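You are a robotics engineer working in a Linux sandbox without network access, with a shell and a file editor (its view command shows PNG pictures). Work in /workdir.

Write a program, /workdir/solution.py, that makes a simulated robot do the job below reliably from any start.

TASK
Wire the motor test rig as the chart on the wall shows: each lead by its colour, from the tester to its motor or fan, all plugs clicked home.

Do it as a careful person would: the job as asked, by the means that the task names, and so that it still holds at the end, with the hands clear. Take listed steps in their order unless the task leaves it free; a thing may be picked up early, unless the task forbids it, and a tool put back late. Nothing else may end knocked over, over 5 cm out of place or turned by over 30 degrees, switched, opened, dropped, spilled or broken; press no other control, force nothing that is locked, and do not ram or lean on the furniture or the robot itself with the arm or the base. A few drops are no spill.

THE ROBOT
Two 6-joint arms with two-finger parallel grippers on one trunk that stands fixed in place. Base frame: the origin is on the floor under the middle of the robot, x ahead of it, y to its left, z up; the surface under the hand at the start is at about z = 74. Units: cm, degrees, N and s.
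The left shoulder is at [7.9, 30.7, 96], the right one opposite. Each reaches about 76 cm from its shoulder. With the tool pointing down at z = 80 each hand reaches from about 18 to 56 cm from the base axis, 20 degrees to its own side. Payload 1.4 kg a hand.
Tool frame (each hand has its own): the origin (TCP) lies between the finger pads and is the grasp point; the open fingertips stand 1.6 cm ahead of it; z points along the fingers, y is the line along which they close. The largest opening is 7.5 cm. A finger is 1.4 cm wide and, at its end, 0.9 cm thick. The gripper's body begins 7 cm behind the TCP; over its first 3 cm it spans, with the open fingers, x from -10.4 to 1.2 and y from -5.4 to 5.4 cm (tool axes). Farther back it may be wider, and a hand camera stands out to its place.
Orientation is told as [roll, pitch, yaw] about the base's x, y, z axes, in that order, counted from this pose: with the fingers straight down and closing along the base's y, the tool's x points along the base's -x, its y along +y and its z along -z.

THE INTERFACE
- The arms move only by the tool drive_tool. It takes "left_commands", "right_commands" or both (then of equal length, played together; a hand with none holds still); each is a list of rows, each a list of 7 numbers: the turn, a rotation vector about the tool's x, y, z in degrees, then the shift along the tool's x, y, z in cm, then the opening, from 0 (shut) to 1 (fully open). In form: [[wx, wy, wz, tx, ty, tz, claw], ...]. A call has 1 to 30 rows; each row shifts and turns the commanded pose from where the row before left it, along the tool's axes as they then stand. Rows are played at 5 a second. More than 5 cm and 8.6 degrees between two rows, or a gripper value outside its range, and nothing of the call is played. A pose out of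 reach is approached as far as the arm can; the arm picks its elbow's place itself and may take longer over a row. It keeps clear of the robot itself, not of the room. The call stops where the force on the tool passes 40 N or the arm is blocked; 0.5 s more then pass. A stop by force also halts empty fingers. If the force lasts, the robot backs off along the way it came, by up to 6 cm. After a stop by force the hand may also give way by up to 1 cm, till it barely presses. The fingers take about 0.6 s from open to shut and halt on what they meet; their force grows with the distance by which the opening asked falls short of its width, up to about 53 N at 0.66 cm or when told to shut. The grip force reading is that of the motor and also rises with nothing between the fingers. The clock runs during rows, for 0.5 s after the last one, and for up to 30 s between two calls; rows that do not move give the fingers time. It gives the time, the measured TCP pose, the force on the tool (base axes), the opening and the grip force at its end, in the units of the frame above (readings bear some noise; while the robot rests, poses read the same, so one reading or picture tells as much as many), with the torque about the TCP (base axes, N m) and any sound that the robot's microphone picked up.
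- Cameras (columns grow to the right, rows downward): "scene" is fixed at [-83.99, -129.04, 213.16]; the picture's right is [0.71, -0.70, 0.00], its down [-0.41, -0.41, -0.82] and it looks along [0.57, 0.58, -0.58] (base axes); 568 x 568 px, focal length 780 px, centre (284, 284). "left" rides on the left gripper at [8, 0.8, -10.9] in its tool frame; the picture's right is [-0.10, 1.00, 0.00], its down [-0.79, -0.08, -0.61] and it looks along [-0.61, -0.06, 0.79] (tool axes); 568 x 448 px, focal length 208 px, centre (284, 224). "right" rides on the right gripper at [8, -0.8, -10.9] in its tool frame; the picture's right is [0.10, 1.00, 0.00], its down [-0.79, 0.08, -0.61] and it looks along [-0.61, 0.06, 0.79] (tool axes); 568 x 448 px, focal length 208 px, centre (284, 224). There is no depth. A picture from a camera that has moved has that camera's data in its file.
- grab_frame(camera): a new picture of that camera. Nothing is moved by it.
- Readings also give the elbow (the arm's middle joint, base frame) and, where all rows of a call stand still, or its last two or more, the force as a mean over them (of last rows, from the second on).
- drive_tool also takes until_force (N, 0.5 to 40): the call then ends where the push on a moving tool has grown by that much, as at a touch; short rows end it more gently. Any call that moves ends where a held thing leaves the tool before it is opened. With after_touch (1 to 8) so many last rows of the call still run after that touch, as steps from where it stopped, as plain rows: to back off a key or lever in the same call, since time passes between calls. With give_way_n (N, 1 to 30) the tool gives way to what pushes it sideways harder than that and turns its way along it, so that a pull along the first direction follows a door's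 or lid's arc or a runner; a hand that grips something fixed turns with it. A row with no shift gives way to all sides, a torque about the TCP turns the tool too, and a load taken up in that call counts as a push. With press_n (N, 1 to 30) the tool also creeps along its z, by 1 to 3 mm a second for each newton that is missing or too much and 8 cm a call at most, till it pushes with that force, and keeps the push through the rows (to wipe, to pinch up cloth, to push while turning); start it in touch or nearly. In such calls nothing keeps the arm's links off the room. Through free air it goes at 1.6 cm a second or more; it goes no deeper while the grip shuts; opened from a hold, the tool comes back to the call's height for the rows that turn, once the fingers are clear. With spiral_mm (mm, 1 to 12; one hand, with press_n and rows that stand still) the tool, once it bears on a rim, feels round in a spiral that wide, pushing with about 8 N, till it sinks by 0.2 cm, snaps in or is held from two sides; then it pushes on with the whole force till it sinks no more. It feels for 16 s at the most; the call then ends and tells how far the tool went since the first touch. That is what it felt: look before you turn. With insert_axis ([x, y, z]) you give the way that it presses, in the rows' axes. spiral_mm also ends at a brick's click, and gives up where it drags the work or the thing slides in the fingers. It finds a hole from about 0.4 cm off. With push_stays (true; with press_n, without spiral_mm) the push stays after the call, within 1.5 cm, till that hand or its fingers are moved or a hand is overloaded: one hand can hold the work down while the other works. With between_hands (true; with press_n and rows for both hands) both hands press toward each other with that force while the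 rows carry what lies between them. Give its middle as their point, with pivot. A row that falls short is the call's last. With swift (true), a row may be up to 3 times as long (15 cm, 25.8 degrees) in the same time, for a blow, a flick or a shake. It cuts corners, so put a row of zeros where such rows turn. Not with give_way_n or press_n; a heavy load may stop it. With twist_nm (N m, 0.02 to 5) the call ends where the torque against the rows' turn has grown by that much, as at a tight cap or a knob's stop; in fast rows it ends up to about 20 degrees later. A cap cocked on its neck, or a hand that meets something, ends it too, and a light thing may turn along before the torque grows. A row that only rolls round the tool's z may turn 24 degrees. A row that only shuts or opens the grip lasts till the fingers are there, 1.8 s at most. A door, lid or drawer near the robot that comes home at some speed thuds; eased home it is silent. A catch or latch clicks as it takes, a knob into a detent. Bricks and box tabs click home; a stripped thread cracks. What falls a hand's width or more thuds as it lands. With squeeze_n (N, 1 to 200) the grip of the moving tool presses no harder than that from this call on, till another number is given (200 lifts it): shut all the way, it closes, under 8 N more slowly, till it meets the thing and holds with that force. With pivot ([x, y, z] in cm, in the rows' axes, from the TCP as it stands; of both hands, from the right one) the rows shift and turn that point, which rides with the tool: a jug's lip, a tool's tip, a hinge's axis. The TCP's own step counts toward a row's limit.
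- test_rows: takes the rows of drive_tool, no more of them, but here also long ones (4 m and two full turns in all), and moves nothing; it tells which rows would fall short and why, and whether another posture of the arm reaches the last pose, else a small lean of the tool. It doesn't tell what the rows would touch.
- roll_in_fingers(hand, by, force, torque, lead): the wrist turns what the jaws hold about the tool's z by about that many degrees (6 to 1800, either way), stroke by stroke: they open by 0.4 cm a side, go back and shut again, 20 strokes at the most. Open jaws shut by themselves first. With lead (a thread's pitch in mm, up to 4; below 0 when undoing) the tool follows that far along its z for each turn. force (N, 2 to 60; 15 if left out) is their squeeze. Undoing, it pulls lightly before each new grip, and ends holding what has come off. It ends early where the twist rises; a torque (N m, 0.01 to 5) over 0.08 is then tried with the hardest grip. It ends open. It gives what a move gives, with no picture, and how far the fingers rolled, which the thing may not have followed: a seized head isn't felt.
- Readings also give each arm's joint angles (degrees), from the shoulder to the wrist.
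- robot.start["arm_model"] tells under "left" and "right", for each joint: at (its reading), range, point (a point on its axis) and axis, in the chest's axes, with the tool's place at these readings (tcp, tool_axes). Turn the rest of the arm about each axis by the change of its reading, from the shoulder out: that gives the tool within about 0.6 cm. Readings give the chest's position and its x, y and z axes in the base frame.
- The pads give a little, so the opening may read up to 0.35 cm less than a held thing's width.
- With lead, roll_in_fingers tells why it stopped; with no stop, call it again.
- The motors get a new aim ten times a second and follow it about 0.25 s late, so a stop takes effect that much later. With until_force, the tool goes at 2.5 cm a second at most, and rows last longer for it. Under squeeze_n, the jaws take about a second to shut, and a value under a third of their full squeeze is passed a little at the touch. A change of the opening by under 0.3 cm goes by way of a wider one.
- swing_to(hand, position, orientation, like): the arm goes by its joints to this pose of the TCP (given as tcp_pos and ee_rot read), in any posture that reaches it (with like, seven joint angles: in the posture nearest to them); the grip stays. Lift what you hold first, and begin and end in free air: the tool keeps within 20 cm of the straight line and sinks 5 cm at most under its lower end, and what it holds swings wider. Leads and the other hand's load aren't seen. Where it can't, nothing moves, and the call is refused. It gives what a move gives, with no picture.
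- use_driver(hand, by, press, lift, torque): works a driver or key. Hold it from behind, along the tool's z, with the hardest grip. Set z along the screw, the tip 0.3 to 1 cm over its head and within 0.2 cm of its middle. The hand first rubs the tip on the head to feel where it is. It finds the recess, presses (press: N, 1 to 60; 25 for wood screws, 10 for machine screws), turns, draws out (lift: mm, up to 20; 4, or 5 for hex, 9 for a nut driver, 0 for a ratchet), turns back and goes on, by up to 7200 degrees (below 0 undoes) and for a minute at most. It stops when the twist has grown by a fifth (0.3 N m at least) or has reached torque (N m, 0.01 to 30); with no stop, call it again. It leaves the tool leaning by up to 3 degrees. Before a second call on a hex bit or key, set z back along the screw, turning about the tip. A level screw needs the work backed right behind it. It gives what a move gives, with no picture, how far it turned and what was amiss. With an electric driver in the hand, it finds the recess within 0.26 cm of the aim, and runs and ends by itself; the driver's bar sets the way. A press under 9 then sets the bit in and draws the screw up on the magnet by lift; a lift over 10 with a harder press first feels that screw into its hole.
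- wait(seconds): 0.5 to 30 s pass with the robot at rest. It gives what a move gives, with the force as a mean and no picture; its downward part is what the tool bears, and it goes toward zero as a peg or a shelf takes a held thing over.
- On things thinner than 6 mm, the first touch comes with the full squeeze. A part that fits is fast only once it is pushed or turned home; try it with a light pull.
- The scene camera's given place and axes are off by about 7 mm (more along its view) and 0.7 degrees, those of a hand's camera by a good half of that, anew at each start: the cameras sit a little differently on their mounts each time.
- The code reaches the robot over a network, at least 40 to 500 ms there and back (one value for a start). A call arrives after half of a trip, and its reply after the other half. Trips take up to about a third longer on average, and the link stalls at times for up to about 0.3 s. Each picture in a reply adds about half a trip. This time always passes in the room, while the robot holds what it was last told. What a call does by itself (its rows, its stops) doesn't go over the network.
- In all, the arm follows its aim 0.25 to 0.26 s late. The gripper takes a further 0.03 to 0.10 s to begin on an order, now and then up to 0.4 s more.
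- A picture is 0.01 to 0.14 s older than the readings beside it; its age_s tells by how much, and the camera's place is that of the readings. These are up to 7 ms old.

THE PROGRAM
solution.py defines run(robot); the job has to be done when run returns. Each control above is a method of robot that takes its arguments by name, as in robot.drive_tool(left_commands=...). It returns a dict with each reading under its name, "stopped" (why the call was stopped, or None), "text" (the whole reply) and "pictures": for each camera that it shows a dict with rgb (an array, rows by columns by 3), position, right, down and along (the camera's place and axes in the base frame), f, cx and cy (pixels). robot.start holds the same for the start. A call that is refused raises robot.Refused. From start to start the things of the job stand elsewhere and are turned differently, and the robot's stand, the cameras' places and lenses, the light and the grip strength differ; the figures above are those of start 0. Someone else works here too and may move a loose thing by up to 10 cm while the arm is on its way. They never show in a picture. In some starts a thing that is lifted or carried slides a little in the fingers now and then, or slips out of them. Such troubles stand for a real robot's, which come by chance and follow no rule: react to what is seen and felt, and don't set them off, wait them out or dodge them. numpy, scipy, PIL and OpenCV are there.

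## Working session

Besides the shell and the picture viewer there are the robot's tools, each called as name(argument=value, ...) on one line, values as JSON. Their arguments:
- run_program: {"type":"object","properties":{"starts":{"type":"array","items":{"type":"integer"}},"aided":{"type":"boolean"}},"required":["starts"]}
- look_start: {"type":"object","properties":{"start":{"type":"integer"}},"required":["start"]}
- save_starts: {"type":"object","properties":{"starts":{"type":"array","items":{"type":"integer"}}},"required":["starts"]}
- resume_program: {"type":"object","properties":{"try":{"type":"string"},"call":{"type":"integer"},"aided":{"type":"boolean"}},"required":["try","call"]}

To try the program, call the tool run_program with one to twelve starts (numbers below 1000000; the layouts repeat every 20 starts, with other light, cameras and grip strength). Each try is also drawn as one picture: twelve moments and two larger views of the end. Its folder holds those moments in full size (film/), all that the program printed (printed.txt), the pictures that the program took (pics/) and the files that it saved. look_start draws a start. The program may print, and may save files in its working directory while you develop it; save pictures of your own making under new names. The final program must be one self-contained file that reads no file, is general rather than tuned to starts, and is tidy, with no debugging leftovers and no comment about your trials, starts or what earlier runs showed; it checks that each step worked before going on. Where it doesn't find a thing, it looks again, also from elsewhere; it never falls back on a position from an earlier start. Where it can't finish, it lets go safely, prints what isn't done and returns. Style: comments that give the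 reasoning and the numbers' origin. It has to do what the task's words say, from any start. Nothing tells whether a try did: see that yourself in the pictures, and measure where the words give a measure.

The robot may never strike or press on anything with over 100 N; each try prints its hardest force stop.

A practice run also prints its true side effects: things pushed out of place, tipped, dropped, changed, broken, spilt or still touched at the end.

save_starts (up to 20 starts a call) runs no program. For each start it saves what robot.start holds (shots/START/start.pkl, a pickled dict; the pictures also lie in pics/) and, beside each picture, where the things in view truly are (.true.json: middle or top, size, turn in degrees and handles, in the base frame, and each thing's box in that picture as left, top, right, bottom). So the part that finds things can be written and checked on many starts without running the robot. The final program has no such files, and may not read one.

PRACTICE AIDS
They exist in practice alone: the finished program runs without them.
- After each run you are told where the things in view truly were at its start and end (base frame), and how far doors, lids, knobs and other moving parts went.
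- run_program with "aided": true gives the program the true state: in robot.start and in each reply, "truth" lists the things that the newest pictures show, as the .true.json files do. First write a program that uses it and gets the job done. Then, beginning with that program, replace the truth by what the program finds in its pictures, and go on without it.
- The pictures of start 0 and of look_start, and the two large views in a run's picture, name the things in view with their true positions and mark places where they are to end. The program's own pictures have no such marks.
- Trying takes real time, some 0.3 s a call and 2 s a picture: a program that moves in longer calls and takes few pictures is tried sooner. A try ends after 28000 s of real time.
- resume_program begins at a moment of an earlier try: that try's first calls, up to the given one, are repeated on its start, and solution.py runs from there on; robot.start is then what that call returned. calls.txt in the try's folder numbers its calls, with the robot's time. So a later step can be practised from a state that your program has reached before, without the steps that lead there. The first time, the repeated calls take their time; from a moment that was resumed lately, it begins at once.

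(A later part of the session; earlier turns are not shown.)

```bash
cd /workdir; sed -n 400,792p src/c_job.py
```

```text
            cost = self.grasp_cost(grasp)
            if cost < np.inf and self.hoisting(grasp, aim):
                # The plug in the hand is laid more exactly, so it should be the one toward the lanes.
                yield (cost + (40 - lean) / 100 + 0.8 * plug.on_side + abs(heading(plug.T)) / 300
                       + 0.3 * (self.curl(plug) * aim < 0), grasp, self.hoist, aim)

    def curl(self, plug):
        """1 if the lead's U lies to this plug's left, -1 if to its right."""
        rest = ([other.place for other in self.loose[plug.colour] if other is not plug]
                or [T[:3, 3] for T in self.bench.cable(plug.colour)] or [plug.place])
        return 1 if apply(inv(level(plug.T)), np.mean(rest, 0))[1] > 0 else -1

    def hoisting(self, grasp, aim):
        """The tool's way for a hoist, or None: up over the lead, so that it is drawn out of
        any other like a thread; across; then down and away from the side that it curls to, so that
        the hanging plug is set on its nose and topples with its tail toward the robot."""
        arm, plug, side = grasp.arm, grasp.plug, self.curl(grasp.plug)
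        x = plug.place[0] + max(-6, ROBOT_FRONT + 7.5 - self.estimate.ahead(plug.place))
        y = plug.place[1] + 3 * side
        y = arm.outward * max(arm.outward * y, arm.outward * self.middle - ACROSS / 2)
        lands = aim + side * (APART / 2 + 1.5)  # toppling, the plug comes back by that much
        held = inv(hold(grasp.lean, grasp.back, HIGH))
        way = [arm.aloft(held, place) for place in ((x, y, HANG - 14), (x, y, HANG), (-13, lands, HANG),
                                                    (LANDS_X, lands, HANG), (LANDS_X - 9, lands - 8 * side, HANG - 15))]
        return None if any(T is None for T in way) else way

    def ways_to_shift(self, plug):
        """The same for laying one plug where it can be taken better, a little nearer its socket."""
        y, partner = plug.place[1], self.other_end(plug)[1]
        lane = [SOCKETS[socket][0] for socket in self.open_sockets(plug.colour)]
        aim = y + np.clip(min(lane, key=lambda end: abs(end - y)) - y, -8, 8)
        if len(lane) == 2 and passes(y, aim + 5 * np.sign(aim - y), partner):
            aim = y
        again = sum(np.linalg.norm(place - plug.place) < 3 for place in self.shifted_from)
        for arm, turn, lean, ahead in itertools.product(self.arms, (0, 180), LEANS, (0, 0.6, -0.6)):
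            grasp = Grasp.from_above(arm, plug, lean, turn, ahead)
            cost = self.grasp_cost(grasp)
            if cost < np.inf:
                there = grasp._replace(turn=0).tool(pose((-10, aim, LYING_Z)))
                yield (2.5 + cost + again + min(arm.strain(there), 2.5) + 0.3 * abs(ahead) + abs(lean - 25) / 100
                       + turn / 180 + abs(wrap(heading(plug.T) + turn)) / 300 - 0.4 * (not self.pluggable(plug)),
                       grasp, self.shift, aim)

    def ways_to_tug(self, colour, plugs):
        """The same for drawing a plug out by its cable, best from 6 cm behind it."""
        others = [other for other in COLOURS if other != colour]
        anchors = [at_socket(socket, 0)[:3, 3] for socket in self.filled]
        for T in self.bench.cable(colour):
            place = T[:3, 3]
            # Within 7 cm of a socket a cable is in the air.
            if any(np.linalg.norm(place - anchor) < 7 for anchor in anchors):
                continue
            plug = min(plugs, key=lambda plug: np.linalg.norm(plug.place - place), default=None)
            away = T[:3, 0] * np.sign(T[:3, 0] @ (place - plug.place) if plug else -14 - place[0])
            cost = 5.5 + (abs(np.linalg.norm(plug.place - place) - 6) / 5 if plug else 1)
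            cost += 15 * self.bench.taken(grid(T, (-1, 2), (-1.6, 1.6), (0, 0)), others)
            for arm, lean in itertools.product(self.arms, (30, 10, -10)):
                grasp = Grasp.from_above(arm, Plug(colour, shifted(T, (0, 0, LYING_Z - place[2])), 0), lean)
                pull = next((pull * away for pull in (7, 5, 3)
                             if not self.blocked(shifted(grasp.tool(grasp.plug.T), pull * away))), None)
                if pull is not None:
                    yield cost + self.grasp_cost(grasp) + (7 - np.linalg.norm(pull)) / 5, grasp, self.tug, pull

    def landing(self, arm, aim):
        """Poses for the held plug over a clear spot near y = `aim`, the best first: facing the
        rig, where it can be taken for plugging."""
        (colour, held), anchor = self.held, self.anchor
        here = arm.tool @ held
        others = [other for other in COLOURS if other != colour]
        plugs = [plug.place for plugs in self.loose.values() for plug in plugs]
        # Turned the wrong way round, the cable keeps a kink. Of a lead with one end plugged in,
        # it has to bend toward the other socket; that decides for a plug that faces the robot.
        goals = [SOCKETS[socket][0] for socket in self.open_sockets(colour)]
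        bias = 45 * np.sign(goals[0] - anchor[1]) * (len(goals) == 1)
        yaws = [yaw for yaw in (0, 30, -30, 60, -60, 100, -100, 140, -140)
                if abs(wrap(heading(here) - bias) + bias - yaw) < 170]
        spots = []
        for x, y in itertools.product(np.arange(-4, -21, -1.6), np.arange(MAT_Y[0] - 2, MAT_Y[1] + 7, 1.3)):
            room = grid(pose((x, y, LYING_Z)), (-3, 1.6), (-2.4, 2.4), (0, 0))
            cost = (abs(y - aim) / 4 + abs(x + 8) / 8 + 10 * self.bench.taken(room, others)
                    + 1.5 * (not self.bench.seen[self.bench.cells(room)].all())
                    + sum(4 * ramp(np.hypot((x - px) / 1.5, y - py), 4.5, 2.5) for px, py, _ in plugs)
                    + max(0, np.hypot(x - anchor[0], y - anchor[1]) - SPAN + 3) + 1.5 * passes(aim, y, anchor[1])
                    + sum(x > -11 and abs(y - SOCKETS[socket][0]) < 4 for socket in self.filled))
            # Pointing toward the lead's other end, the plug would twist the cable into a loop.
            spots += [(cost + abs(yaw) / 60 * (1 + (yaw * (y - anchor[1]) < 0)), pose((x, y, LYING_Z), yaw=yaw))
                      for yaw in yaws if cost < 12]
        spots = sorted(spots, key=lambda spot: spot[0])[:400]
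        # The cable may draw the plug back by a centimetre when it is let go.
        spots.sort(key=lambda spot: spot[0] + sum(not self.pluggable(Plug(colour, shifted(spot[1], (back, 0, 0)), 0))
                                                  for back in (0, 0, -1)))
        # A plug on its side tips over beyond 37 degrees. It is tried to both sides in turn, as the
        # cable's twist may work against one; it fits its socket either way up.
        on_side = Plug(colour, here, 0).on_side
        self.tipped[colour] += on_side
        roll = 60 * (-1) ** self.tipped[colour] * on_side
        for _, T in spots:
            T = T @ pose(roll=roll) @ inv(level(here)) @ here
            tool = T @ inv(held)
            lowest = min(apply(tool, HAND_POINTS)[:, 2].min(), apply(T, PLUG_CORNERS)[:, 2].min())
            if not self.blocked(tool) and arm.strain(tool) < 1:
                yield shifted(T, (0, 0, MAT_Z + 0.25 - lowest))

    # ---- handling

    def pick(self, grasp):
        """Takes the plug, steering by the hand's camera, and lifts it clear."""
        arm, plug = grasp.arm, grasp.plug
        gap = HIGH if grasp.cable_beside(self.bench) or grasp.lean != PLUGGING_LEAN else LOW
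        arm.claw = (READY + 0.6) / OPENING
        above = shifted(grasp.tool(plug.T), (0, 0, HOVER + 2))
        self.failed.append(grasp)
        if not arm.go(shifted(above, (0, 0, 1)), above):
            raise Setback("the hand didn't get over the plug")
        view = arm.look(self.filled)
        there = self.find(view, plug.colour, plug.place)
        seen = min(there, key=lambda other: np.linalg.norm(other.place - plug.place), default=None)
        guesses = [other for other in [seen, plug] if other and abs(wrap(heading(other.T) - heading(plug.T))) < 25]
        seen = max(filter(None, (follow_plug(view, guess, [0.4, 0.4, 0.4, 6, 6, 6]) for guess in guesses)),
                   key=score, default=None)
        if not seen or seen.score < 0.42 or (seen.on_side and grasp.lean == PLUGGING_LEAN):
            raise Setback("the plug isn't as it was")
        sightings = [np.array([view.eye, seen.place])]
        seen = triangulate(seen, sightings)
        for height in (1.8, 0, 0, 0):
            arm.claw = READY / OPENING
            if not arm.nudge(shifted(grasp.tool(seen.T, gap), (0, 0, height)), until_force=22):
                raise Setback("the hand didn't get down to the plug")
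            view = arm.look(self.filled)
            # Over so short a way the joints are more exact than the far labels: what was seen moves along.
            sightings = [apply(arm.correction, line) for line in sightings]
            seen = Plug(plug.colour, arm.correction @ seen.T, seen.score)
            # Down at the mat, a cable may hide the plug from the camera; the last sight then holds.
            again = follow_plug(view, seen, [0.3, 0.2, 0.2, 2, 1, 3])
            if again:
                sightings[2:] = [(view.eye, again.place)]
                seen = triangulate(again, sightings)
            off = (arm.tool - grasp.tool(seen.T, gap))[:3, 3] @ level(seen.T)[:3, :3]
            if not height and ((abs(off) < (0.17, 0.35, 0.17)).all() or arm.bearing > 10):
                break
        if off[2] > 0.4:
            raise Setback("the fingers rest on something")
        # The pads put the plug in their middle and square to them; it keeps its height and its dip,
        # which counts only beyond the few degrees that a picture can tell.
        held = inv(arm.tool) @ level(seen.T) @ pose(pitch=dip(seen.T) * (abs(dip(seen.T)) > CLEAR_DIP))
        held[1, 3] = 0
        square = inv(hold(grasp.lean, 0, 0)) @ pose(yaw=grasp.turn)
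        held[:3, :3] = (square @ pose(pitch=dip(square.T @ held)))[:3, :3]
        arm.grip(0)
        # The pads give, so the opening reads 0.1 to 0.2 cm less than the body's width.
        across = [k for k in (1, 2) if -0.33 < arm.width - BODY[k] < 0.05]
        if not across:
            raise Setback("the fingers didn't close on the plug alone")
        self.held, self.anchor = (plug.colour, held @ pose(roll=90 * (across == [2]))), self.other_end(plug)
        self.loose[plug.colour].remove(plug)
        self.carry(arm, [shifted(arm.tool @ self.held[1], (0, 0, HOVER))])

    def carry(self, arm, way, step=2.5):
        """Moves the held plug through these poses."""
        width = arm.width
        through = arm.go(*(T @ inv(self.held[1]) for T in way), step=step)
        if arm.width < width - 0.3:
            self.held = None
            raise Setback("the plug slipped out")
        if not through:
            raise Setback("the hand was stopped on its way")

    def arc(self, arm, *ending):
        """A way for the held plug to the poses `ending`, or None. It goes in a high arc over the
        lead's other end, which keeps the cable in the air: else it would plough through the
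        other leads. It stays in front of the rig, where a plug that slips out can be got back."""
        anchor, held = self.anchor, self.held[1]
        start, end = arm.tool @ held, shifted(ending[0], (0, 0, max(0, 2.5 - ending[0][2, 3])))
        turn, travel = to_step(inv(start) @ end)[3:], np.linalg.norm(end[:3, 3] - start[:3, 3])
        for radius in (SPAN - 5, SPAN - 14, 0):
            way = []
            for t in np.linspace(0, 1, 5):
                T = start @ from_step(np.r_[0, 0, 0, turn * t])
                x, y, z = start[:3, 3] * (1 - t) + end[:3, 3] * t
                x = np.clip(x, -12, -8) if radius else x
                height = np.sqrt(max(0, radius ** 2 - (x - anchor[0]) ** 2 - (y - anchor[1]) ** 2))
                T[:3, 3] = x, y, max(z, anchor[2] + min(height, HOVER + travel))
                way.append(T)
            way.append(shifted(end, (way[-1][0, 3] - end[0, 3], 0, 2)))
            way = [self.off_frame(T @ inv(held)) @ held for T in way] + [end, *ending]
            if arm.can_go(*(T @ inv(held) for T in way)):
                return way
        return None

    def lay_down(self, arm, aim):
        """Lays the held plug on the mat near y = `aim`. Tells whether there was a way."""
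        colour = self.held[0]
        for T in itertools.islice(self.landing(arm, aim), 0, 40, 2):
            way = self.arc(arm, T)
            if way:
                self.carry(arm, way[:-1] + [shifted(T, (0, 0, 1.5))])
                arm.look(self.filled, self.held[1])
                arm.nudge(T @ inv(self.held[1]))
                self.loose[colour].append(Plug(colour, T, 0))
                self.release(arm)
                return True
        return False

    def release(self, arm):
        self.held = None
        if arm.claw < READY / OPENING - 0.1:
            arm.grip(READY - 0.3)
        self.rise(arm)

    def let_go(self, arm):
        """Frees the hand after a setback: a plug is laid on a clear spot, or else set down here."""
        try:
            if self.held and self.lay_down(arm, arm.tool[1, 3]):
                return
        except Setback:
            pass
        if self.held:
            tool = self.off_frame(shifted(arm.tool, (min(0, -7 - arm.tool[0, 3]), 0, 0)))
            arm.go(tool, shifted(tool, (0, 0, MAT_Z + 1.2 - apply(tool, HAND_POINTS)[:, 2].min())), until_force=15)
        self.release(arm)

    def shift(self, grasp, aim):
        self.pick(grasp)
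        self.shifted_from.append(grasp.plug.place)
        if not self.lay_down(grasp.arm, aim):
            raise Setback("there is no better place for the plug")

    def hoist(self, grasp, aim):
        arm, colour, side = grasp.arm, grasp.plug.colour, self.curl(grasp.plug)
        tools = self.hoisting(grasp, aim)
        self.pick(grasp)
        self.laid.append(colour)
        way = [tool @ self.held[1] for tool in tools]
        self.carry(arm, way[:3], step=2)
        self.carry(arm, way[3:4], step=1)
        arm.rest(3)  # for the swing to die down
        self.carry(arm, way[4:], step=1)
        partner = Plug(colour, pose((LANDS_X - 3, aim + side * APART / 2, LYING_Z)), 0)
        self.anchor, y = partner.place, aim - side * APART / 2
        over = grasp.tool(pose((LANDS_X - 5, y, MAT_Z + 10)))
        if not self.blocked(over) and arm.can_go(over):
            self.carry(arm, [over @ self.held[1]], step=1.5)
            partner = (self.find(arm.look(self.filled, self.held[1]), colour) or [partner])[0]
        self.loose[colour], self.anchor = [partner], partner.place
        if not self.lay_down(arm, side * min(side * y, side * partner.place[1] - APART + 1.5)):
            raise Setback("there is no place for the plug")

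    def tug(self, grasp, pull):
        """Pinches the cable on the mat and draws it along itself; its plug follows."""
        arm, (colour, T) = grasp.arm, (grasp.plug.colour, grasp.plug.T)
        self.failed.append(grasp)
        arm.claw = 2.2 / OPENING
        arm.go(shifted(grasp.tool(T), (0, 0, HOVER + 3)), shifted(grasp.tool(T), (0, 0, 3)))
        near = [shifted(other, (0, 0, T[2, 3] - other[2, 3]))
                for other in Bench([arm.look(self.filled)], self.bench.plugs).cable(colour)]
        closest = min(near, key=lambda other: np.linalg.norm((other - T)[:3, 3]), default=None)
        if closest is None or np.linalg.norm((closest - T)[:3, 3]) > 2:
            raise Setback("the cable isn't where it was")
        tool = grasp.tool(shifted(T, (0, 1, 0) * ((closest - T)[:3, 3] @ T[:3, :3]) @ T[:3, :3].T), 0)
        arm.nudge(shifted(tool, (0, 0, 1)))
        arm.nudge(shifted(tool, (0, 0, -0.25)))  # just onto the mat
        arm.grip(0)
        if not 0.08 < arm.width < CABLE + 0.1:
            raise Setback("the fingers didn't close on the cable alone")
        arm.go(shifted(tool, (0, 0, 1)), shifted(tool, pull + (0, 0, 1)), step=1.5)
        self.release(arm)

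    def check_hold(self, arm, taken):
        """Looks at the rig and at the plug in the hand, which may have slid since it was taken."""
        view = arm.look(self.filled, taken)
        tool = view.cam @ inv(arm.mount)
        fits = [(*fit_plug(view, tool @ taken, [0.06, 0.015, 0.2 + abs(z), 1, 0.5, 0.3], (0, 0, z, 0, 0, 0)), z)
                for z in (0, -0.3, -0.6, 0.3)]
        T, _, _ = max(fits, key=lambda fit: fit[1] - 0.15 * abs(fit[2]))
        self.held = self.held[0], inv(tool) @ T

    def plug_in(self, grasp, socket):
        arm = grasp.arm
        self.pick(grasp)
        taken = self.held[1]
        in_hand = Plug(grasp.plug.colour, hold(grasp.lean, grasp.back, LOW) @ taken, 0)
        if in_hand.on_side or dip(in_hand.T) < -CLEAR_DIP - 2:
            raise Setback("the plug sits askew in the fingers")
        # The plug comes down close to the rig, where no neighbour's cable can cross before it.
        way = self.arc(arm, at_socket(socket, 2.2, 2.0))
        if not way:
            raise Setback("the arm can't get to the socket")
        self.carry(arm, way)
        for aside, top, bottom in OFFERS:
            def tool(gap, height):
                return shifted(at_socket(socket, gap, height), (0, aside, 0)) @ inv(self.held[1])

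            for gap in (1.2, 0.7, 0.4):
                self.check_hold(arm, taken)
                arm.nudge(tool(gap, top))
            if arm.press([tool(-0.5, top), tool(-0.6, bottom)], tool(-NOSE[0], 0), at_socket(socket, -TIP)[:3, 3]):
                self.filled.add(socket)
                return self.release(arm)
            self.carry(arm, [at_socket(socket, 1.8, 0.3)], step=0.6)
        raise Setback("the plug didn't click home")

    def do_best(self, colour, *kinds):
        """Goes the cheapest way that the arm can. `kinds`: the ways of each kind, with what
        those of the next kind cost at least, which are only worked out if need be."""
        ways = []
        for kind, limit in kinds:
            ways = sorted(ways + list(kind), key=lambda way: way[0])
            for cost, grasp, action, goal in [way for way in ways if way[0] < limit][:30]:
                self.use(grasp.arm)
                # Tried 6 mm nearer to the robot, as the closer look may move the goal.
                tool = shifted(grasp.tool(grasp.plug.T), (-0.6, 0, 0))
                way = [shifted(tool, (0, 0, HOVER + 3)), tool]
                if action == self.plug_in:
                    way += [grasp.tool(at_socket(goal, 3.5, 2.5)), grasp.tool(at_socket(goal, -NOSE[0]))]
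                if grasp.arm.can_go(*way):
                    action(grasp, goal)
                    if action != self.tug:
                        self.failed.pop()
                    self.setbacks[colour] += 0.4 * (action != self.plug_in)
                    return
            ways = [way for way in ways if way[0] >= limit]
        raise Setback("no plug is within reach" if self.loose[colour] else "no loose plug is to be seen")

    # ---- checking

    def popped(self):
        return any(arm.heard["pop"] for arm in self.arms)

    def inspect(self):
        """Looks at all plugged sockets from above and notes those whose plug is out."""
        for arm in self.arms:
            arm.heard["pop"] = 0
        for y in (17, 0, -20):
            sockets = [socket for socket in self.filled if abs(SOCKETS[socket][0] - y) < 8.5]
            if sockets:
                arm = self.arms[int(y < self.middle)]
                self.use(arm)
                arm.claw = 1.0
                arm.go(pose((-3, y, 9), pitch=-20) @ DOWN)
                view = arm.look(self.filled)
                for socket in sockets:
                    if not self.seated(view, socket):
                        self.filled.remove(socket)
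                        self.setbacks[self.chart[socket[1]]] += 1

    def seated(self, view, socket):
        colour, home = self.chart[socket[1]], at_socket(socket, -NOSE[0])
        T, fit = max((fit_plug(view, home, [0.6, 0.1, 0.05, 1, 1, 2], (x, 0, 0, 0, 0, 0)) for x in (0, -0.5)),
                     key=lambda result: result[1])
        # A plug that only rests in the mouth stands out by the length of its nose.
        return colour_share(view, colour, T) > 0.3 and T[0, 3] - home[0, 3] > -0.7 * NOSE[0]

    def run(self):
        self.begin()
        while True:
            self.survey(COLOURS, 5)
            move = self.plan()
            if move is None:
                before = len(self.filled)
                self.inspect()
                if len(self.filled) == before:
                    return
                continue
            colour, slot = move
            try:
                if not self.loose[colour]:
                    self.survey([colour], 10)
                plugs = self.loose[colour]
                self.do_best(colour, (self.ways_to_plug(colour) if slot is None else self.ways_to_hoist(colour, slot), 2.1),
                             ((way for plug in plugs for way in self.ways_to_shift(plug)), 5.5),
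                             (self.ways_to_tug(colour, plugs), 20))
            except (Setback, self.active.robot.Refused) as setback:
                print(f"{colour} lead: {setback}")
                self.setbacks[colour] += 1
                self.let_go(self.active)
            if self.popped():
                self.inspect()

    def finish(self):
        for arm in sorted(self.arms, key=lambda arm: arm is not self.active):
            self.let_go(arm)
            arm.station(PARKED)


def run(robot):
    job = Job(robot)
    try:
        job.run()
    except (Setback, robot.Refused) as reason:
        print(f"Stopped: {reason}")
    job.finish()
    left = [f"{end} {channel}" for end, channel in SOCKETS if (end, channel) not in job.filled]
    print("Not plugged in: " + ", ".join(left) if left else "All ten plugs are clicked home.")
```

```bash
cd /workdir; sed -n 1,400p src/a_vision.py
```

```text
import heapq
import itertools
from collections import Counter, namedtuple
from functools import lru_cache

import cv2
import numpy as np
from scipy import ndimage
from scipy.spatial import ConvexHull
from scipy.spatial.transform import Rotation

# --------------------------------------------------------------------------
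# Poses: 4 x 4 matrices, cm and degrees. "Rig frame": the origin is the middle
# of the tester's Z socket, x goes into the sockets, y to the left, z up.
# --------------------------------------------------------------------------


def pose(xyz=(0, 0, 0), roll=0.0, pitch=0.0, yaw=0.0):
    T = np.eye(4)
    T[:3, :3] = Rotation.from_euler("xyz", [roll, pitch, yaw], degrees=True).as_matrix()
    T[:3, 3] = xyz
    return T


def from_step(step):
    """The pose for a shift (cm) and a rotation vector (degrees)."""
    T = np.eye(4)
    T[:3, :3] = cv2.Rodrigues(np.radians(np.asarray(step[3:], float)))[0]
    T[:3, 3] = step[:3]
    return T


def to_step(T):
    return np.r_[T[:3, 3], Rotation.from_matrix(T[:3, :3]).as_rotvec(degrees=True)]


def inv(T):
    out = np.eye(4)
    out[:3, :3] = T[:3, :3].T
    out[:3, 3] = -T[:3, 3] @ T[:3, :3]
    return out


def apply(T, points):
    return np.asarray(points, float) @ T[:3, :3].T + T[:3, 3]


def shifted(T, xyz):
    return pose(xyz) @ T


def heading(T):
    return np.degrees(np.arctan2(T[1, 0], T[0, 0]))


def level(T):
    return pose(T[:3, 3], yaw=heading(T))


def dip(T):
    """By how many degrees the x axis points down."""
    return -np.degrees(np.arcsin(np.clip(T[2, 0], -1, 1)))


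def wrap(degrees):
    return (degrees + 180) % 360 - 180


def jacobian(function, x, h=1e-3):
    at = function(x)
    return at, np.array([(function(x + d) - at) / h for d in np.eye(len(x)) * h]).T


def ramp(value, zero, one):
    return np.clip((value - zero) / (one - zero), 0, 1)


DOWN = pose(pitch=180)  # the tool's axes at ee_rot = [0, 0, 0]

# --------------------------------------------------------------------------
# The things of the job
# --------------------------------------------------------------------------

CHANNELS = ("X", "Y", "Z", "E", "FAN")  # the chart's rows, from the top
COLOURS = ("red", "green", "blue", "yellow", "white")

# The rig is one rigid unit. All ten sockets lie in its front plane (x = 0) at
# one height; these are their y, and the cap height of the label over each.
SOCKETS = {
    ("tester", "X"): (7.41, 1.60), ("tester", "Y"): (3.70, 1.60), ("tester", "Z"): (0.0, 1.60),
    ("tester", "E"): (-3.70, 1.60), ("tester", "FAN"): (-7.41, 1.06),
    ("load", "X"): (22.24, 1.79), ("load", "Y"): (14.78, 1.79), ("load", "Z"): (-14.76, 1.86),
    ("load", "E"): (-21.31, 1.86), ("load", "FAN"): (-27.87, 1.41),
}
LABEL_Z = 2.26  # the labels' middle over the sockets' middle
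MAT_Z = -4.05   # the mat that the leads lie on
RIG_TOP = 3.7   # the top of the tester and of the motors' plates
WALL_X = 18.0   # the wall with the chart; only the scale of the chart's picture depends on it

# A plug, in its own frame (x toward the nose, origin in the body's middle).
BODY = (2.2, 1.6, 1.2)
NOSE = (0.8, 1.1, 0.6)
BOOT = 0.9      # the black cone behind the body
CABLE = 0.4     # thickness

# The labels' bold sans letters as outlines, in hundredths of their height.
GLYPHS = {
    "X": [[(74, 0), (49, 40), (23, 0), (1, 0), (36, 53), (4, 100), (26, 100), (49, 65), (71, 100),
           (93, 100), (62, 53), (96, 0)]],
    "Y": [[(59, 41), (59, 0), (38, 0), (38, 41), (2, 100), (24, 100), (48, 58), (73, 100), (95, 100)]],
    "Z": [[(85, 0), (4, 0), (4, 15), (58, 84), (10, 84), (10, 100), (82, 100), (82, 85), (28, 16), (85, 16)]],
    "E": [[(10, 0), (10, 100), (88, 100), (88, 84), (31, 84), (31, 59), (84, 59), (84, 43), (31, 43),
           (31, 16), (91, 16), (91, 0)]],
    "FAN": [[(31, 84), (31, 53), (82, 53), (82, 37), (31, 37), (31, 0), (10, 0), (10, 100), (83, 100), (83, 84)],
            [(161, 0), (152, 26), (114, 26), (105, 0), (84, 0), (121, 100), (146, 100), (182, 0)],
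            [(133, 85), (119, 41), (148, 41)],
            [(256, 0), (214, 75), (214, 0), (195, 0), (195, 100), (219, 100), (262, 25), (262, 100),
             (281, 100), (281, 0)]],
}

# The right hand's open fingers as its camera sees their outline (tool frame);
# the left hand is its mirror image.
FINGER_OUTLINE = [
    [(0.65, 6.21, -5.99), (0.61, 3.68, 1.33)],
    [(0.45, 3.75, 1.46), (-0.72, 3.70, 1.28), (-4.30, 3.91, -2.72)],
    [(0.34, -6.20, -6.78), (0.47, -6.11, -4.98), (0.53, -4.47, -1.20), (0.47, -4.02, 1.58)],
    [(0.32, -3.75, 1.67), (-1.01, -3.70, 0.99), (-3.83, -3.84, -2.34)],
]
# A hull round one finger (y counted outward from its pad) and round the palm.
FINGER_HULL = [(0.55, 0, 1.7), (-0.9, 0, 1.5), (0.55, 0.35, 1.7), (-0.9, 0.35, 1.5), (0.6, 2.45, -4.9),
               (1.0, 0, -6.8), (-8.0, 0, -6.8), (1.0, 2.6, -6.8), (-8.0, 2.6, -6.8)]
PALM_HULL = list(itertools.product((-10.4, 1.3), (-5.6, 5.6), (-14.0, -6.4)))
OPENING = 7.5


class Solid:
    """A convex body: its corners, faces and edges."""

    def __init__(self, corners, creased=True):
        self.corners = np.array(corners, float)
        hull = ConvexHull(self.corners)
        self.faces = hull.equations
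        self.creased = creased
        self.edges = [(*np.delete(triangle, k), i, j)
                      for i, (triangle, neighbours) in enumerate(zip(hull.simplices, hull.neighbors))
                      for k, j in enumerate(neighbours)
                      if j > i and self.faces[i, :3] @ self.faces[j, :3] < 0.9999]

    def hides(self, points, eye):
        a = points @ self.faces[:, :3].T + self.faces[:, 3]
        b = self.faces[:, :3] @ eye + self.faces[:, 3]
        t = a / np.where(abs(a - b) < 1e-9, 1e-9, a - b)
        return np.where(a > b, t, 0).max(1).clip(0) < np.where(a < b, t, 1).min(1).clip(None, 1) - 1e-4


def block(x0, x1, width, height):
    return Solid(list(itertools.product((x0, x1), (-width / 2, width / 2), (-height / 2, height / 2))))


def cone(x0, r0, x1, r1):
    return Solid([(x, r * np.cos(a), r * np.sin(a)) for x, r in ((x0, r0), (x1, r1))
                  for a in np.arange(12) * np.pi / 6], creased=False)


HALF = BODY[0] / 2
TIP = HALF + NOSE[0]
LYING_Z = MAT_Z + BODY[2] / 2
# The body's rounded edges draw its outline in, most where it meets its own shadow.
PLUG_PARTS = (block(-HALF + 0.01, HALF - 0.01, BODY[1] - 0.03, BODY[2] - 0.1),
              block(HALF, TIP, NOSE[1], NOSE[2]),
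              cone(-HALF, 0.37, -HALF - BOOT, 0.26))
PLUG_CORNERS = np.vstack([part.corners for part in PLUG_PARTS])
PLUG_ROOM = block(-HALF - 0.15, TIP + 0.15, BODY[1] + 0.3, BODY[2] + 0.3)
CABLE_START = cone(-HALF - BOOT, 0.3, -HALF - BOOT - 3, 0.5)  # widens, as the cable may bend

# --------------------------------------------------------------------------
# Pictures
# --------------------------------------------------------------------------


class View:
    """A hand camera's picture and that camera's pose `cam` in the rig frame."""

    def __init__(self, picture, cam):
        self.rgb = np.asarray(picture["rgb"])
        self.f = picture["f"]
        self.centre = np.array([picture["cx"], picture["cy"]]) - 0.5
        self.cam = cam
        self.grey = self.rgb.astype(np.float32).mean(2)
        # The root evens out the contrast of edges in light and in shade.
        self.even = np.sqrt(self.rgb.astype(np.float32) * 255)
        self.free = np.ones(self.grey.shape, np.uint8)  # 0 where the hand is in the way
        self.located = False
        self._likeness = None

    @property
    def eye(self):
        return self.cam[:3, 3]

    def depth(self, points):
        return (np.asarray(points) - self.eye) @ self.cam[:3, 2]

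    def pixels(self, points, cam=None):
        cam = self.cam if cam is None else cam
        c = (np.asarray(points) - cam[:3, 3]) @ cam[:3, :3]
        return c[..., :2] / np.maximum(c[..., 2:], 1e-2) * self.f + self.centre

    def inside(self, uv, margin=2):
        h, w = self.grey.shape
        return (uv > margin).all(-1) & (uv < (w - 1 - margin, h - 1 - margin)).all(-1)

    def on_plane(self, uv, axis, level, cam=None):
        """Where the rays through these pixels meet the plane point[axis] = level."""
        cam = self.cam if cam is None else cam
        uv = np.asarray(uv, float)
        rays = np.concatenate([(uv - self.centre) / self.f, np.ones(uv.shape[:-1] + (1,))], -1) @ cam[:3, :3].T
        along = rays[..., axis:axis + 1]
        return cam[:3, 3] + rays * (level - cam[axis, 3]) / np.where(abs(along) < 1e-6, 1e-6, along)

    def cover(self, points, margin=2):
        hull = cv2.convexHull(self.pixels(points).round().astype(np.int32))
        cv2.fillConvexPoly(self.free, hull, 0)
        cv2.polylines(self.free, [hull], True, 0, 2 * margin)

    def sample(self, image, uv, how=cv2.INTER_CUBIC):
        uv = np.clip(uv, -1e4, 1e4).astype(np.float32)
        return cv2.remap(image, uv[..., 0], uv[..., 1], how, borderMode=cv2.BORDER_REPLICATE)

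    def front_patch(self, middle, shape, pitch):
        """A square-on picture of the rig's front plane, and which of it is seen."""
        y, z = np.meshgrid(middle[1] - (np.arange(shape[1]) - (shape[1] - 1) / 2) * pitch,
                           middle[2] - (np.arange(shape[0]) - (shape[0] - 1) / 2) * pitch)
        uv = self.pixels(np.stack([0 * y, y, z], -1))
        return self.sample(self.grey, uv), self.inside(uv) & (self.sample(self.free, uv, cv2.INTER_NEAREST) > 0)

    def front_pixel_size(self, middle):
        spans = self.pixels(middle + np.array([[0, 0.1, 0], [0, 0, 0.1]])) - self.pixels(middle)
        return 0.1 / np.sqrt(abs(np.linalg.det(spans)) + 1e-6)

    @property
    def likeness(self):
        """For each lead colour, and for "dark", how much each pixel looks like it (0 to 1).

        Colours go by ratios of channels, which shade leaves alone; the limits lie between
        the leads' dyes and the nearest other thing (the wooden board, the blue-grey mat).
        White and dark go by the brightness against the surroundings."""
        if self._likeness is None:
            rgb = self.rgb.astype(np.float32) + 4
            r, g, b = cv2.split(rgb)
            low, high = rgb.min(2), rgb.max(2)

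            def around(a):
                small = cv2.resize(a, None, fx=0.25, fy=0.25, interpolation=cv2.INTER_AREA)
                return cv2.resize(cv2.medianBlur(small.clip(1, 255).astype(np.uint8), 25), a.shape[::-1])

            self._likeness = {
                "red": ramp(1 - np.maximum(g, b) / r, 0.4, 0.6),
                "green": ramp(1 - np.maximum(r, b) / g, 0.1, 0.25),
                "blue": ramp(1 - np.maximum(r, g) / b, 0.24, 0.4),
                "yellow": ramp(1 - b / np.minimum(r, g), 0.42, 0.65) * ramp(g / r, 0.55, 0.65),
                "white": ramp(low / around(low), 1.15, 1.5) * ramp(low / high, 0.6, 0.7),
                "dark": ramp(high / around(high), 0.75, 0.5),
            }
        return self._likeness


def robust_fit(misses, start, spread, weights, scale, group=1):
    """Least squares with a prior (zero mean, covariance `spread`) in which misses beyond
    `scale` count less and less. Gives the result, its covariance and each miss's weight."""
    x, prior = np.array(start, float), np.linalg.inv(spread)
    trust = np.ones(len(weights))
    for round_ in range(5):
        r, J = jacobian(misses, x)
        if round_:
            trust = np.repeat(1 / (1 + (r.reshape(-1, group) ** 2).sum(1) / scale ** 2), group)
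        w = weights * trust
        information = J.T @ (J * w[:, None]) + prior
        x -= np.linalg.solve(information, J.T @ (w * r) + prior @ x)
    return x, np.linalg.inv(information), trust[::group]


def find_edges(view, ends, reach):
    """For short lines in the picture, the nearest strong edge within `reach` pixels across
    each: a point on it, the line's normal and how clear the edge is (0 to 1)."""
    along = ends[:, 1] - ends[:, 0]
    normal = along[:, ::-1] * [1, -1] / np.linalg.norm(along, axis=1, keepdims=True)
    across = np.arange(-reach - 1, reach + 1.01, 0.5)
    uv = (ends[:, None, None, 0] + np.linspace(0, 1, 5)[:, None, None] * along[:, None, None]
          + across[:, None] * normal[:, None, None])
    profile = view.sample(view.even, uv.reshape(-1, len(across), 2)).reshape(len(ends), 5, -1, 3).mean(1)
    slope = np.linalg.norm(profile[:, 2:] - profile[:, :-2], axis=2)
    across, mid = across[2:-2], slope[:, 1:-1]
    score = ((mid >= slope[:, :-2]) & (mid >= slope[:, 2:])) * np.sqrt(mid) * np.exp(-0.5 * (across / reach) ** 2)
    k, i = score.argmax(1), np.arange(len(ends))
    a, b, c = slope[i, k], slope[i, k + 1], slope[i, k + 2]
    offset = np.clip(across[k] + 0.25 * (a - c) / np.minimum(a - 2 * b + c, -1e-6), -reach, reach)
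    clear = b / (b + 8) * (score.max(1) > 0) * view.inside(ends.mean(1))  # 8: a few times the grain
    return ends.mean(1) + normal * offset[:, None], normal, clear


def split(a, b, count):
    """An edge in `count` pieces, without its ends, where other edges blur in."""
    t = np.linspace(0.08, 0.92, count + 1)[:, None]
    points = np.asarray(a) * (1 - t) + np.asarray(b) * t
    return np.stack([points[:-1], points[1:]], 1)


# --------------------------------------------------------------------------
# Where the camera is: on the hand (by the fingers), to the rig (by the labels)
# --------------------------------------------------------------------------


def find_mount(view, mirror):
    """The camera's true pose in the tool frame from the open fingers' outline, or None.
    Here view.cam is the given pose in the tool frame."""
    given = view.cam
    lines = [np.array(line) * [1, mirror, 1] for line in FINGER_OUTLINE]
    pieces = np.vstack([split(a, b, max(2, int(np.linalg.norm(view.pixels(a) - view.pixels(b)) / 7)))
                        for line in lines for a, b in zip(line, line[1:])])
    middles = pieces.mean(1)
    along = np.diff(view.pixels(pieces), axis=1)[:, 0]
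    normal = along[:, ::-1] * [1, -1] / np.linalg.norm(along, axis=1, keepdims=True)
    smooth = cv2.GaussianBlur(view.even.mean(2), (0, 0), 1.2)
    slopes = np.dstack([cv2.Sobel(smooth, -1, 1, 0), cv2.Sobel(smooth, -1, 0, 1)]) / 8
    # The mount is off by some 4 mm: try shifts up to three times that.
    shifts = np.array(list(itertools.product(np.arange(-1.2, 1.21, 0.08), repeat=3)))
    found = view.sample(slopes, view.pixels(middles - shifts[:, None]), cv2.INTER_LINEAR)
    best = shifts[np.minimum(abs((found * normal).sum(2)), 6).mean(1).argmax()]
    x = np.r_[best @ given[:3, :3], 0, 0, 0]
    for reach in (3, 2, 1.5):
        uv, normal, clear = find_edges(view, view.pixels(pieces, given @ from_step(x)), reach)
        x, _, trust = robust_fit(lambda s: ((view.pixels(middles, given @ from_step(s)) - uv) * normal).sum(1),
                                 x, np.diag([0.35] * 3 + [0.3] * 3) ** 2, clear / 0.5 ** 2, 0.8)
    return given @ from_step(x) if (clear * trust).mean() > 0.35 else None


PRINT_PITCH = 0.06  # cm per pixel of the drawn labels, about what the camera resolves close up


def rectangle(width, height):
    return np.array([(-1, -1), (1, -1), (1, 1), (-1, 1)]) * (width / 2, height / 2)


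def outlines(socket, part):
    """What is printed at a socket, about the middle of that part: its "label", its "mouth"
    (a light frame on the dark tester, a dark slot on the light plates) or "both"."""
    if part == "mouth":
        return [rectangle(1.23, 0.72)] + ([rectangle(1.35, 0.84)] if socket[0] == "tester" else [])
    if part == "label":
        strokes = [np.array(stroke, float) for stroke in GLYPHS[socket[1]]]
        middle = (np.vstack(strokes).min(0) + np.vstack(strokes).max(0)) / 2
        return [(stroke - middle) / 100 * SOCKETS[socket][1] for stroke in strokes]
    return ([o + (0, LABEL_Z - PART_Z["both"]) for o in outlines(socket, "label")]
            + [o - (0, PART_Z["both"]) for o in outlines(socket, "mouth")])


PART_Z = {"mouth": 0.0, "label": LABEL_Z, "both": 1.3}


@lru_cache(maxsize=None)
def drawing(socket, part, blur):
    shapes = outlines(socket, part)
    half = np.abs(np.vstack(shapes)).max(0) + 0.33
    if part == "both":
        half[0] = max(half[0], 1.6)
    w, h = (2 * np.round(half / PRINT_PITCH / 2).astype(int) * 2 + 1).tolist()
    fine = np.zeros((6 * h, 6 * w), np.uint8)
    cv2.fillPoly(fine, [np.round((s * (1, -1) / PRINT_PITCH * 6 + (3 * w - 0.5, 3 * h - 0.5)) * 16).astype(np.int32)
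                        for s in shapes], 255, shift=4)
    ink = cv2.resize(fine.astype(np.float32) / 255, (w, h), interpolation=cv2.INTER_AREA)
    return cv2.GaussianBlur(ink, (0, 0), blur / PRINT_PITCH) * (1 if socket[0] == "tester" else -1)


def print_at(view, socket, part, softness):
    """A part's middle, the size of a pixel there and its drawing, blurred to match."""
    middle = np.array([0, SOCKETS[socket][0], PART_Z[part]])
    if view.depth(middle) < 4 or not view.inside(view.pixels(middle)):
        return None
    size = view.front_pixel_size(middle)
    return middle, size, drawing(socket, part, round(float(np.clip(softness * size, 0.03, 0.3)), 2))


def rough_marks(view, reach):
    """Each label's best match within `reach` cm of where it is expected, as
    (pixel, true place, weight), without those that disagree with most others."""
    found = []
    for socket in SOCKETS:
        seen = print_at(view, socket, "both", 0.9)
        if seen is None:
            continue
        middle, _, model = seen
        model, pitch = model[::2, ::2], 2 * PRINT_PITCH
        n = int(reach / pitch)
        patch, _ = view.front_patch(middle, np.add(model.shape, 2 * n), pitch)
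        _, match, _, (j, i) = cv2.minMaxLoc(cv2.matchTemplate(patch, model, cv2.TM_CCOEFF_NORMED))
        if match > 0.6:
            found.append((middle, np.array([0, n - j, n - i]) * pitch))
    # A wrong camera pose shifts the labels by an amount that changes evenly along the rig.
    agreed = []
    for (m0, d0), (m1, d1) in itertools.combinations(found, 2):
```

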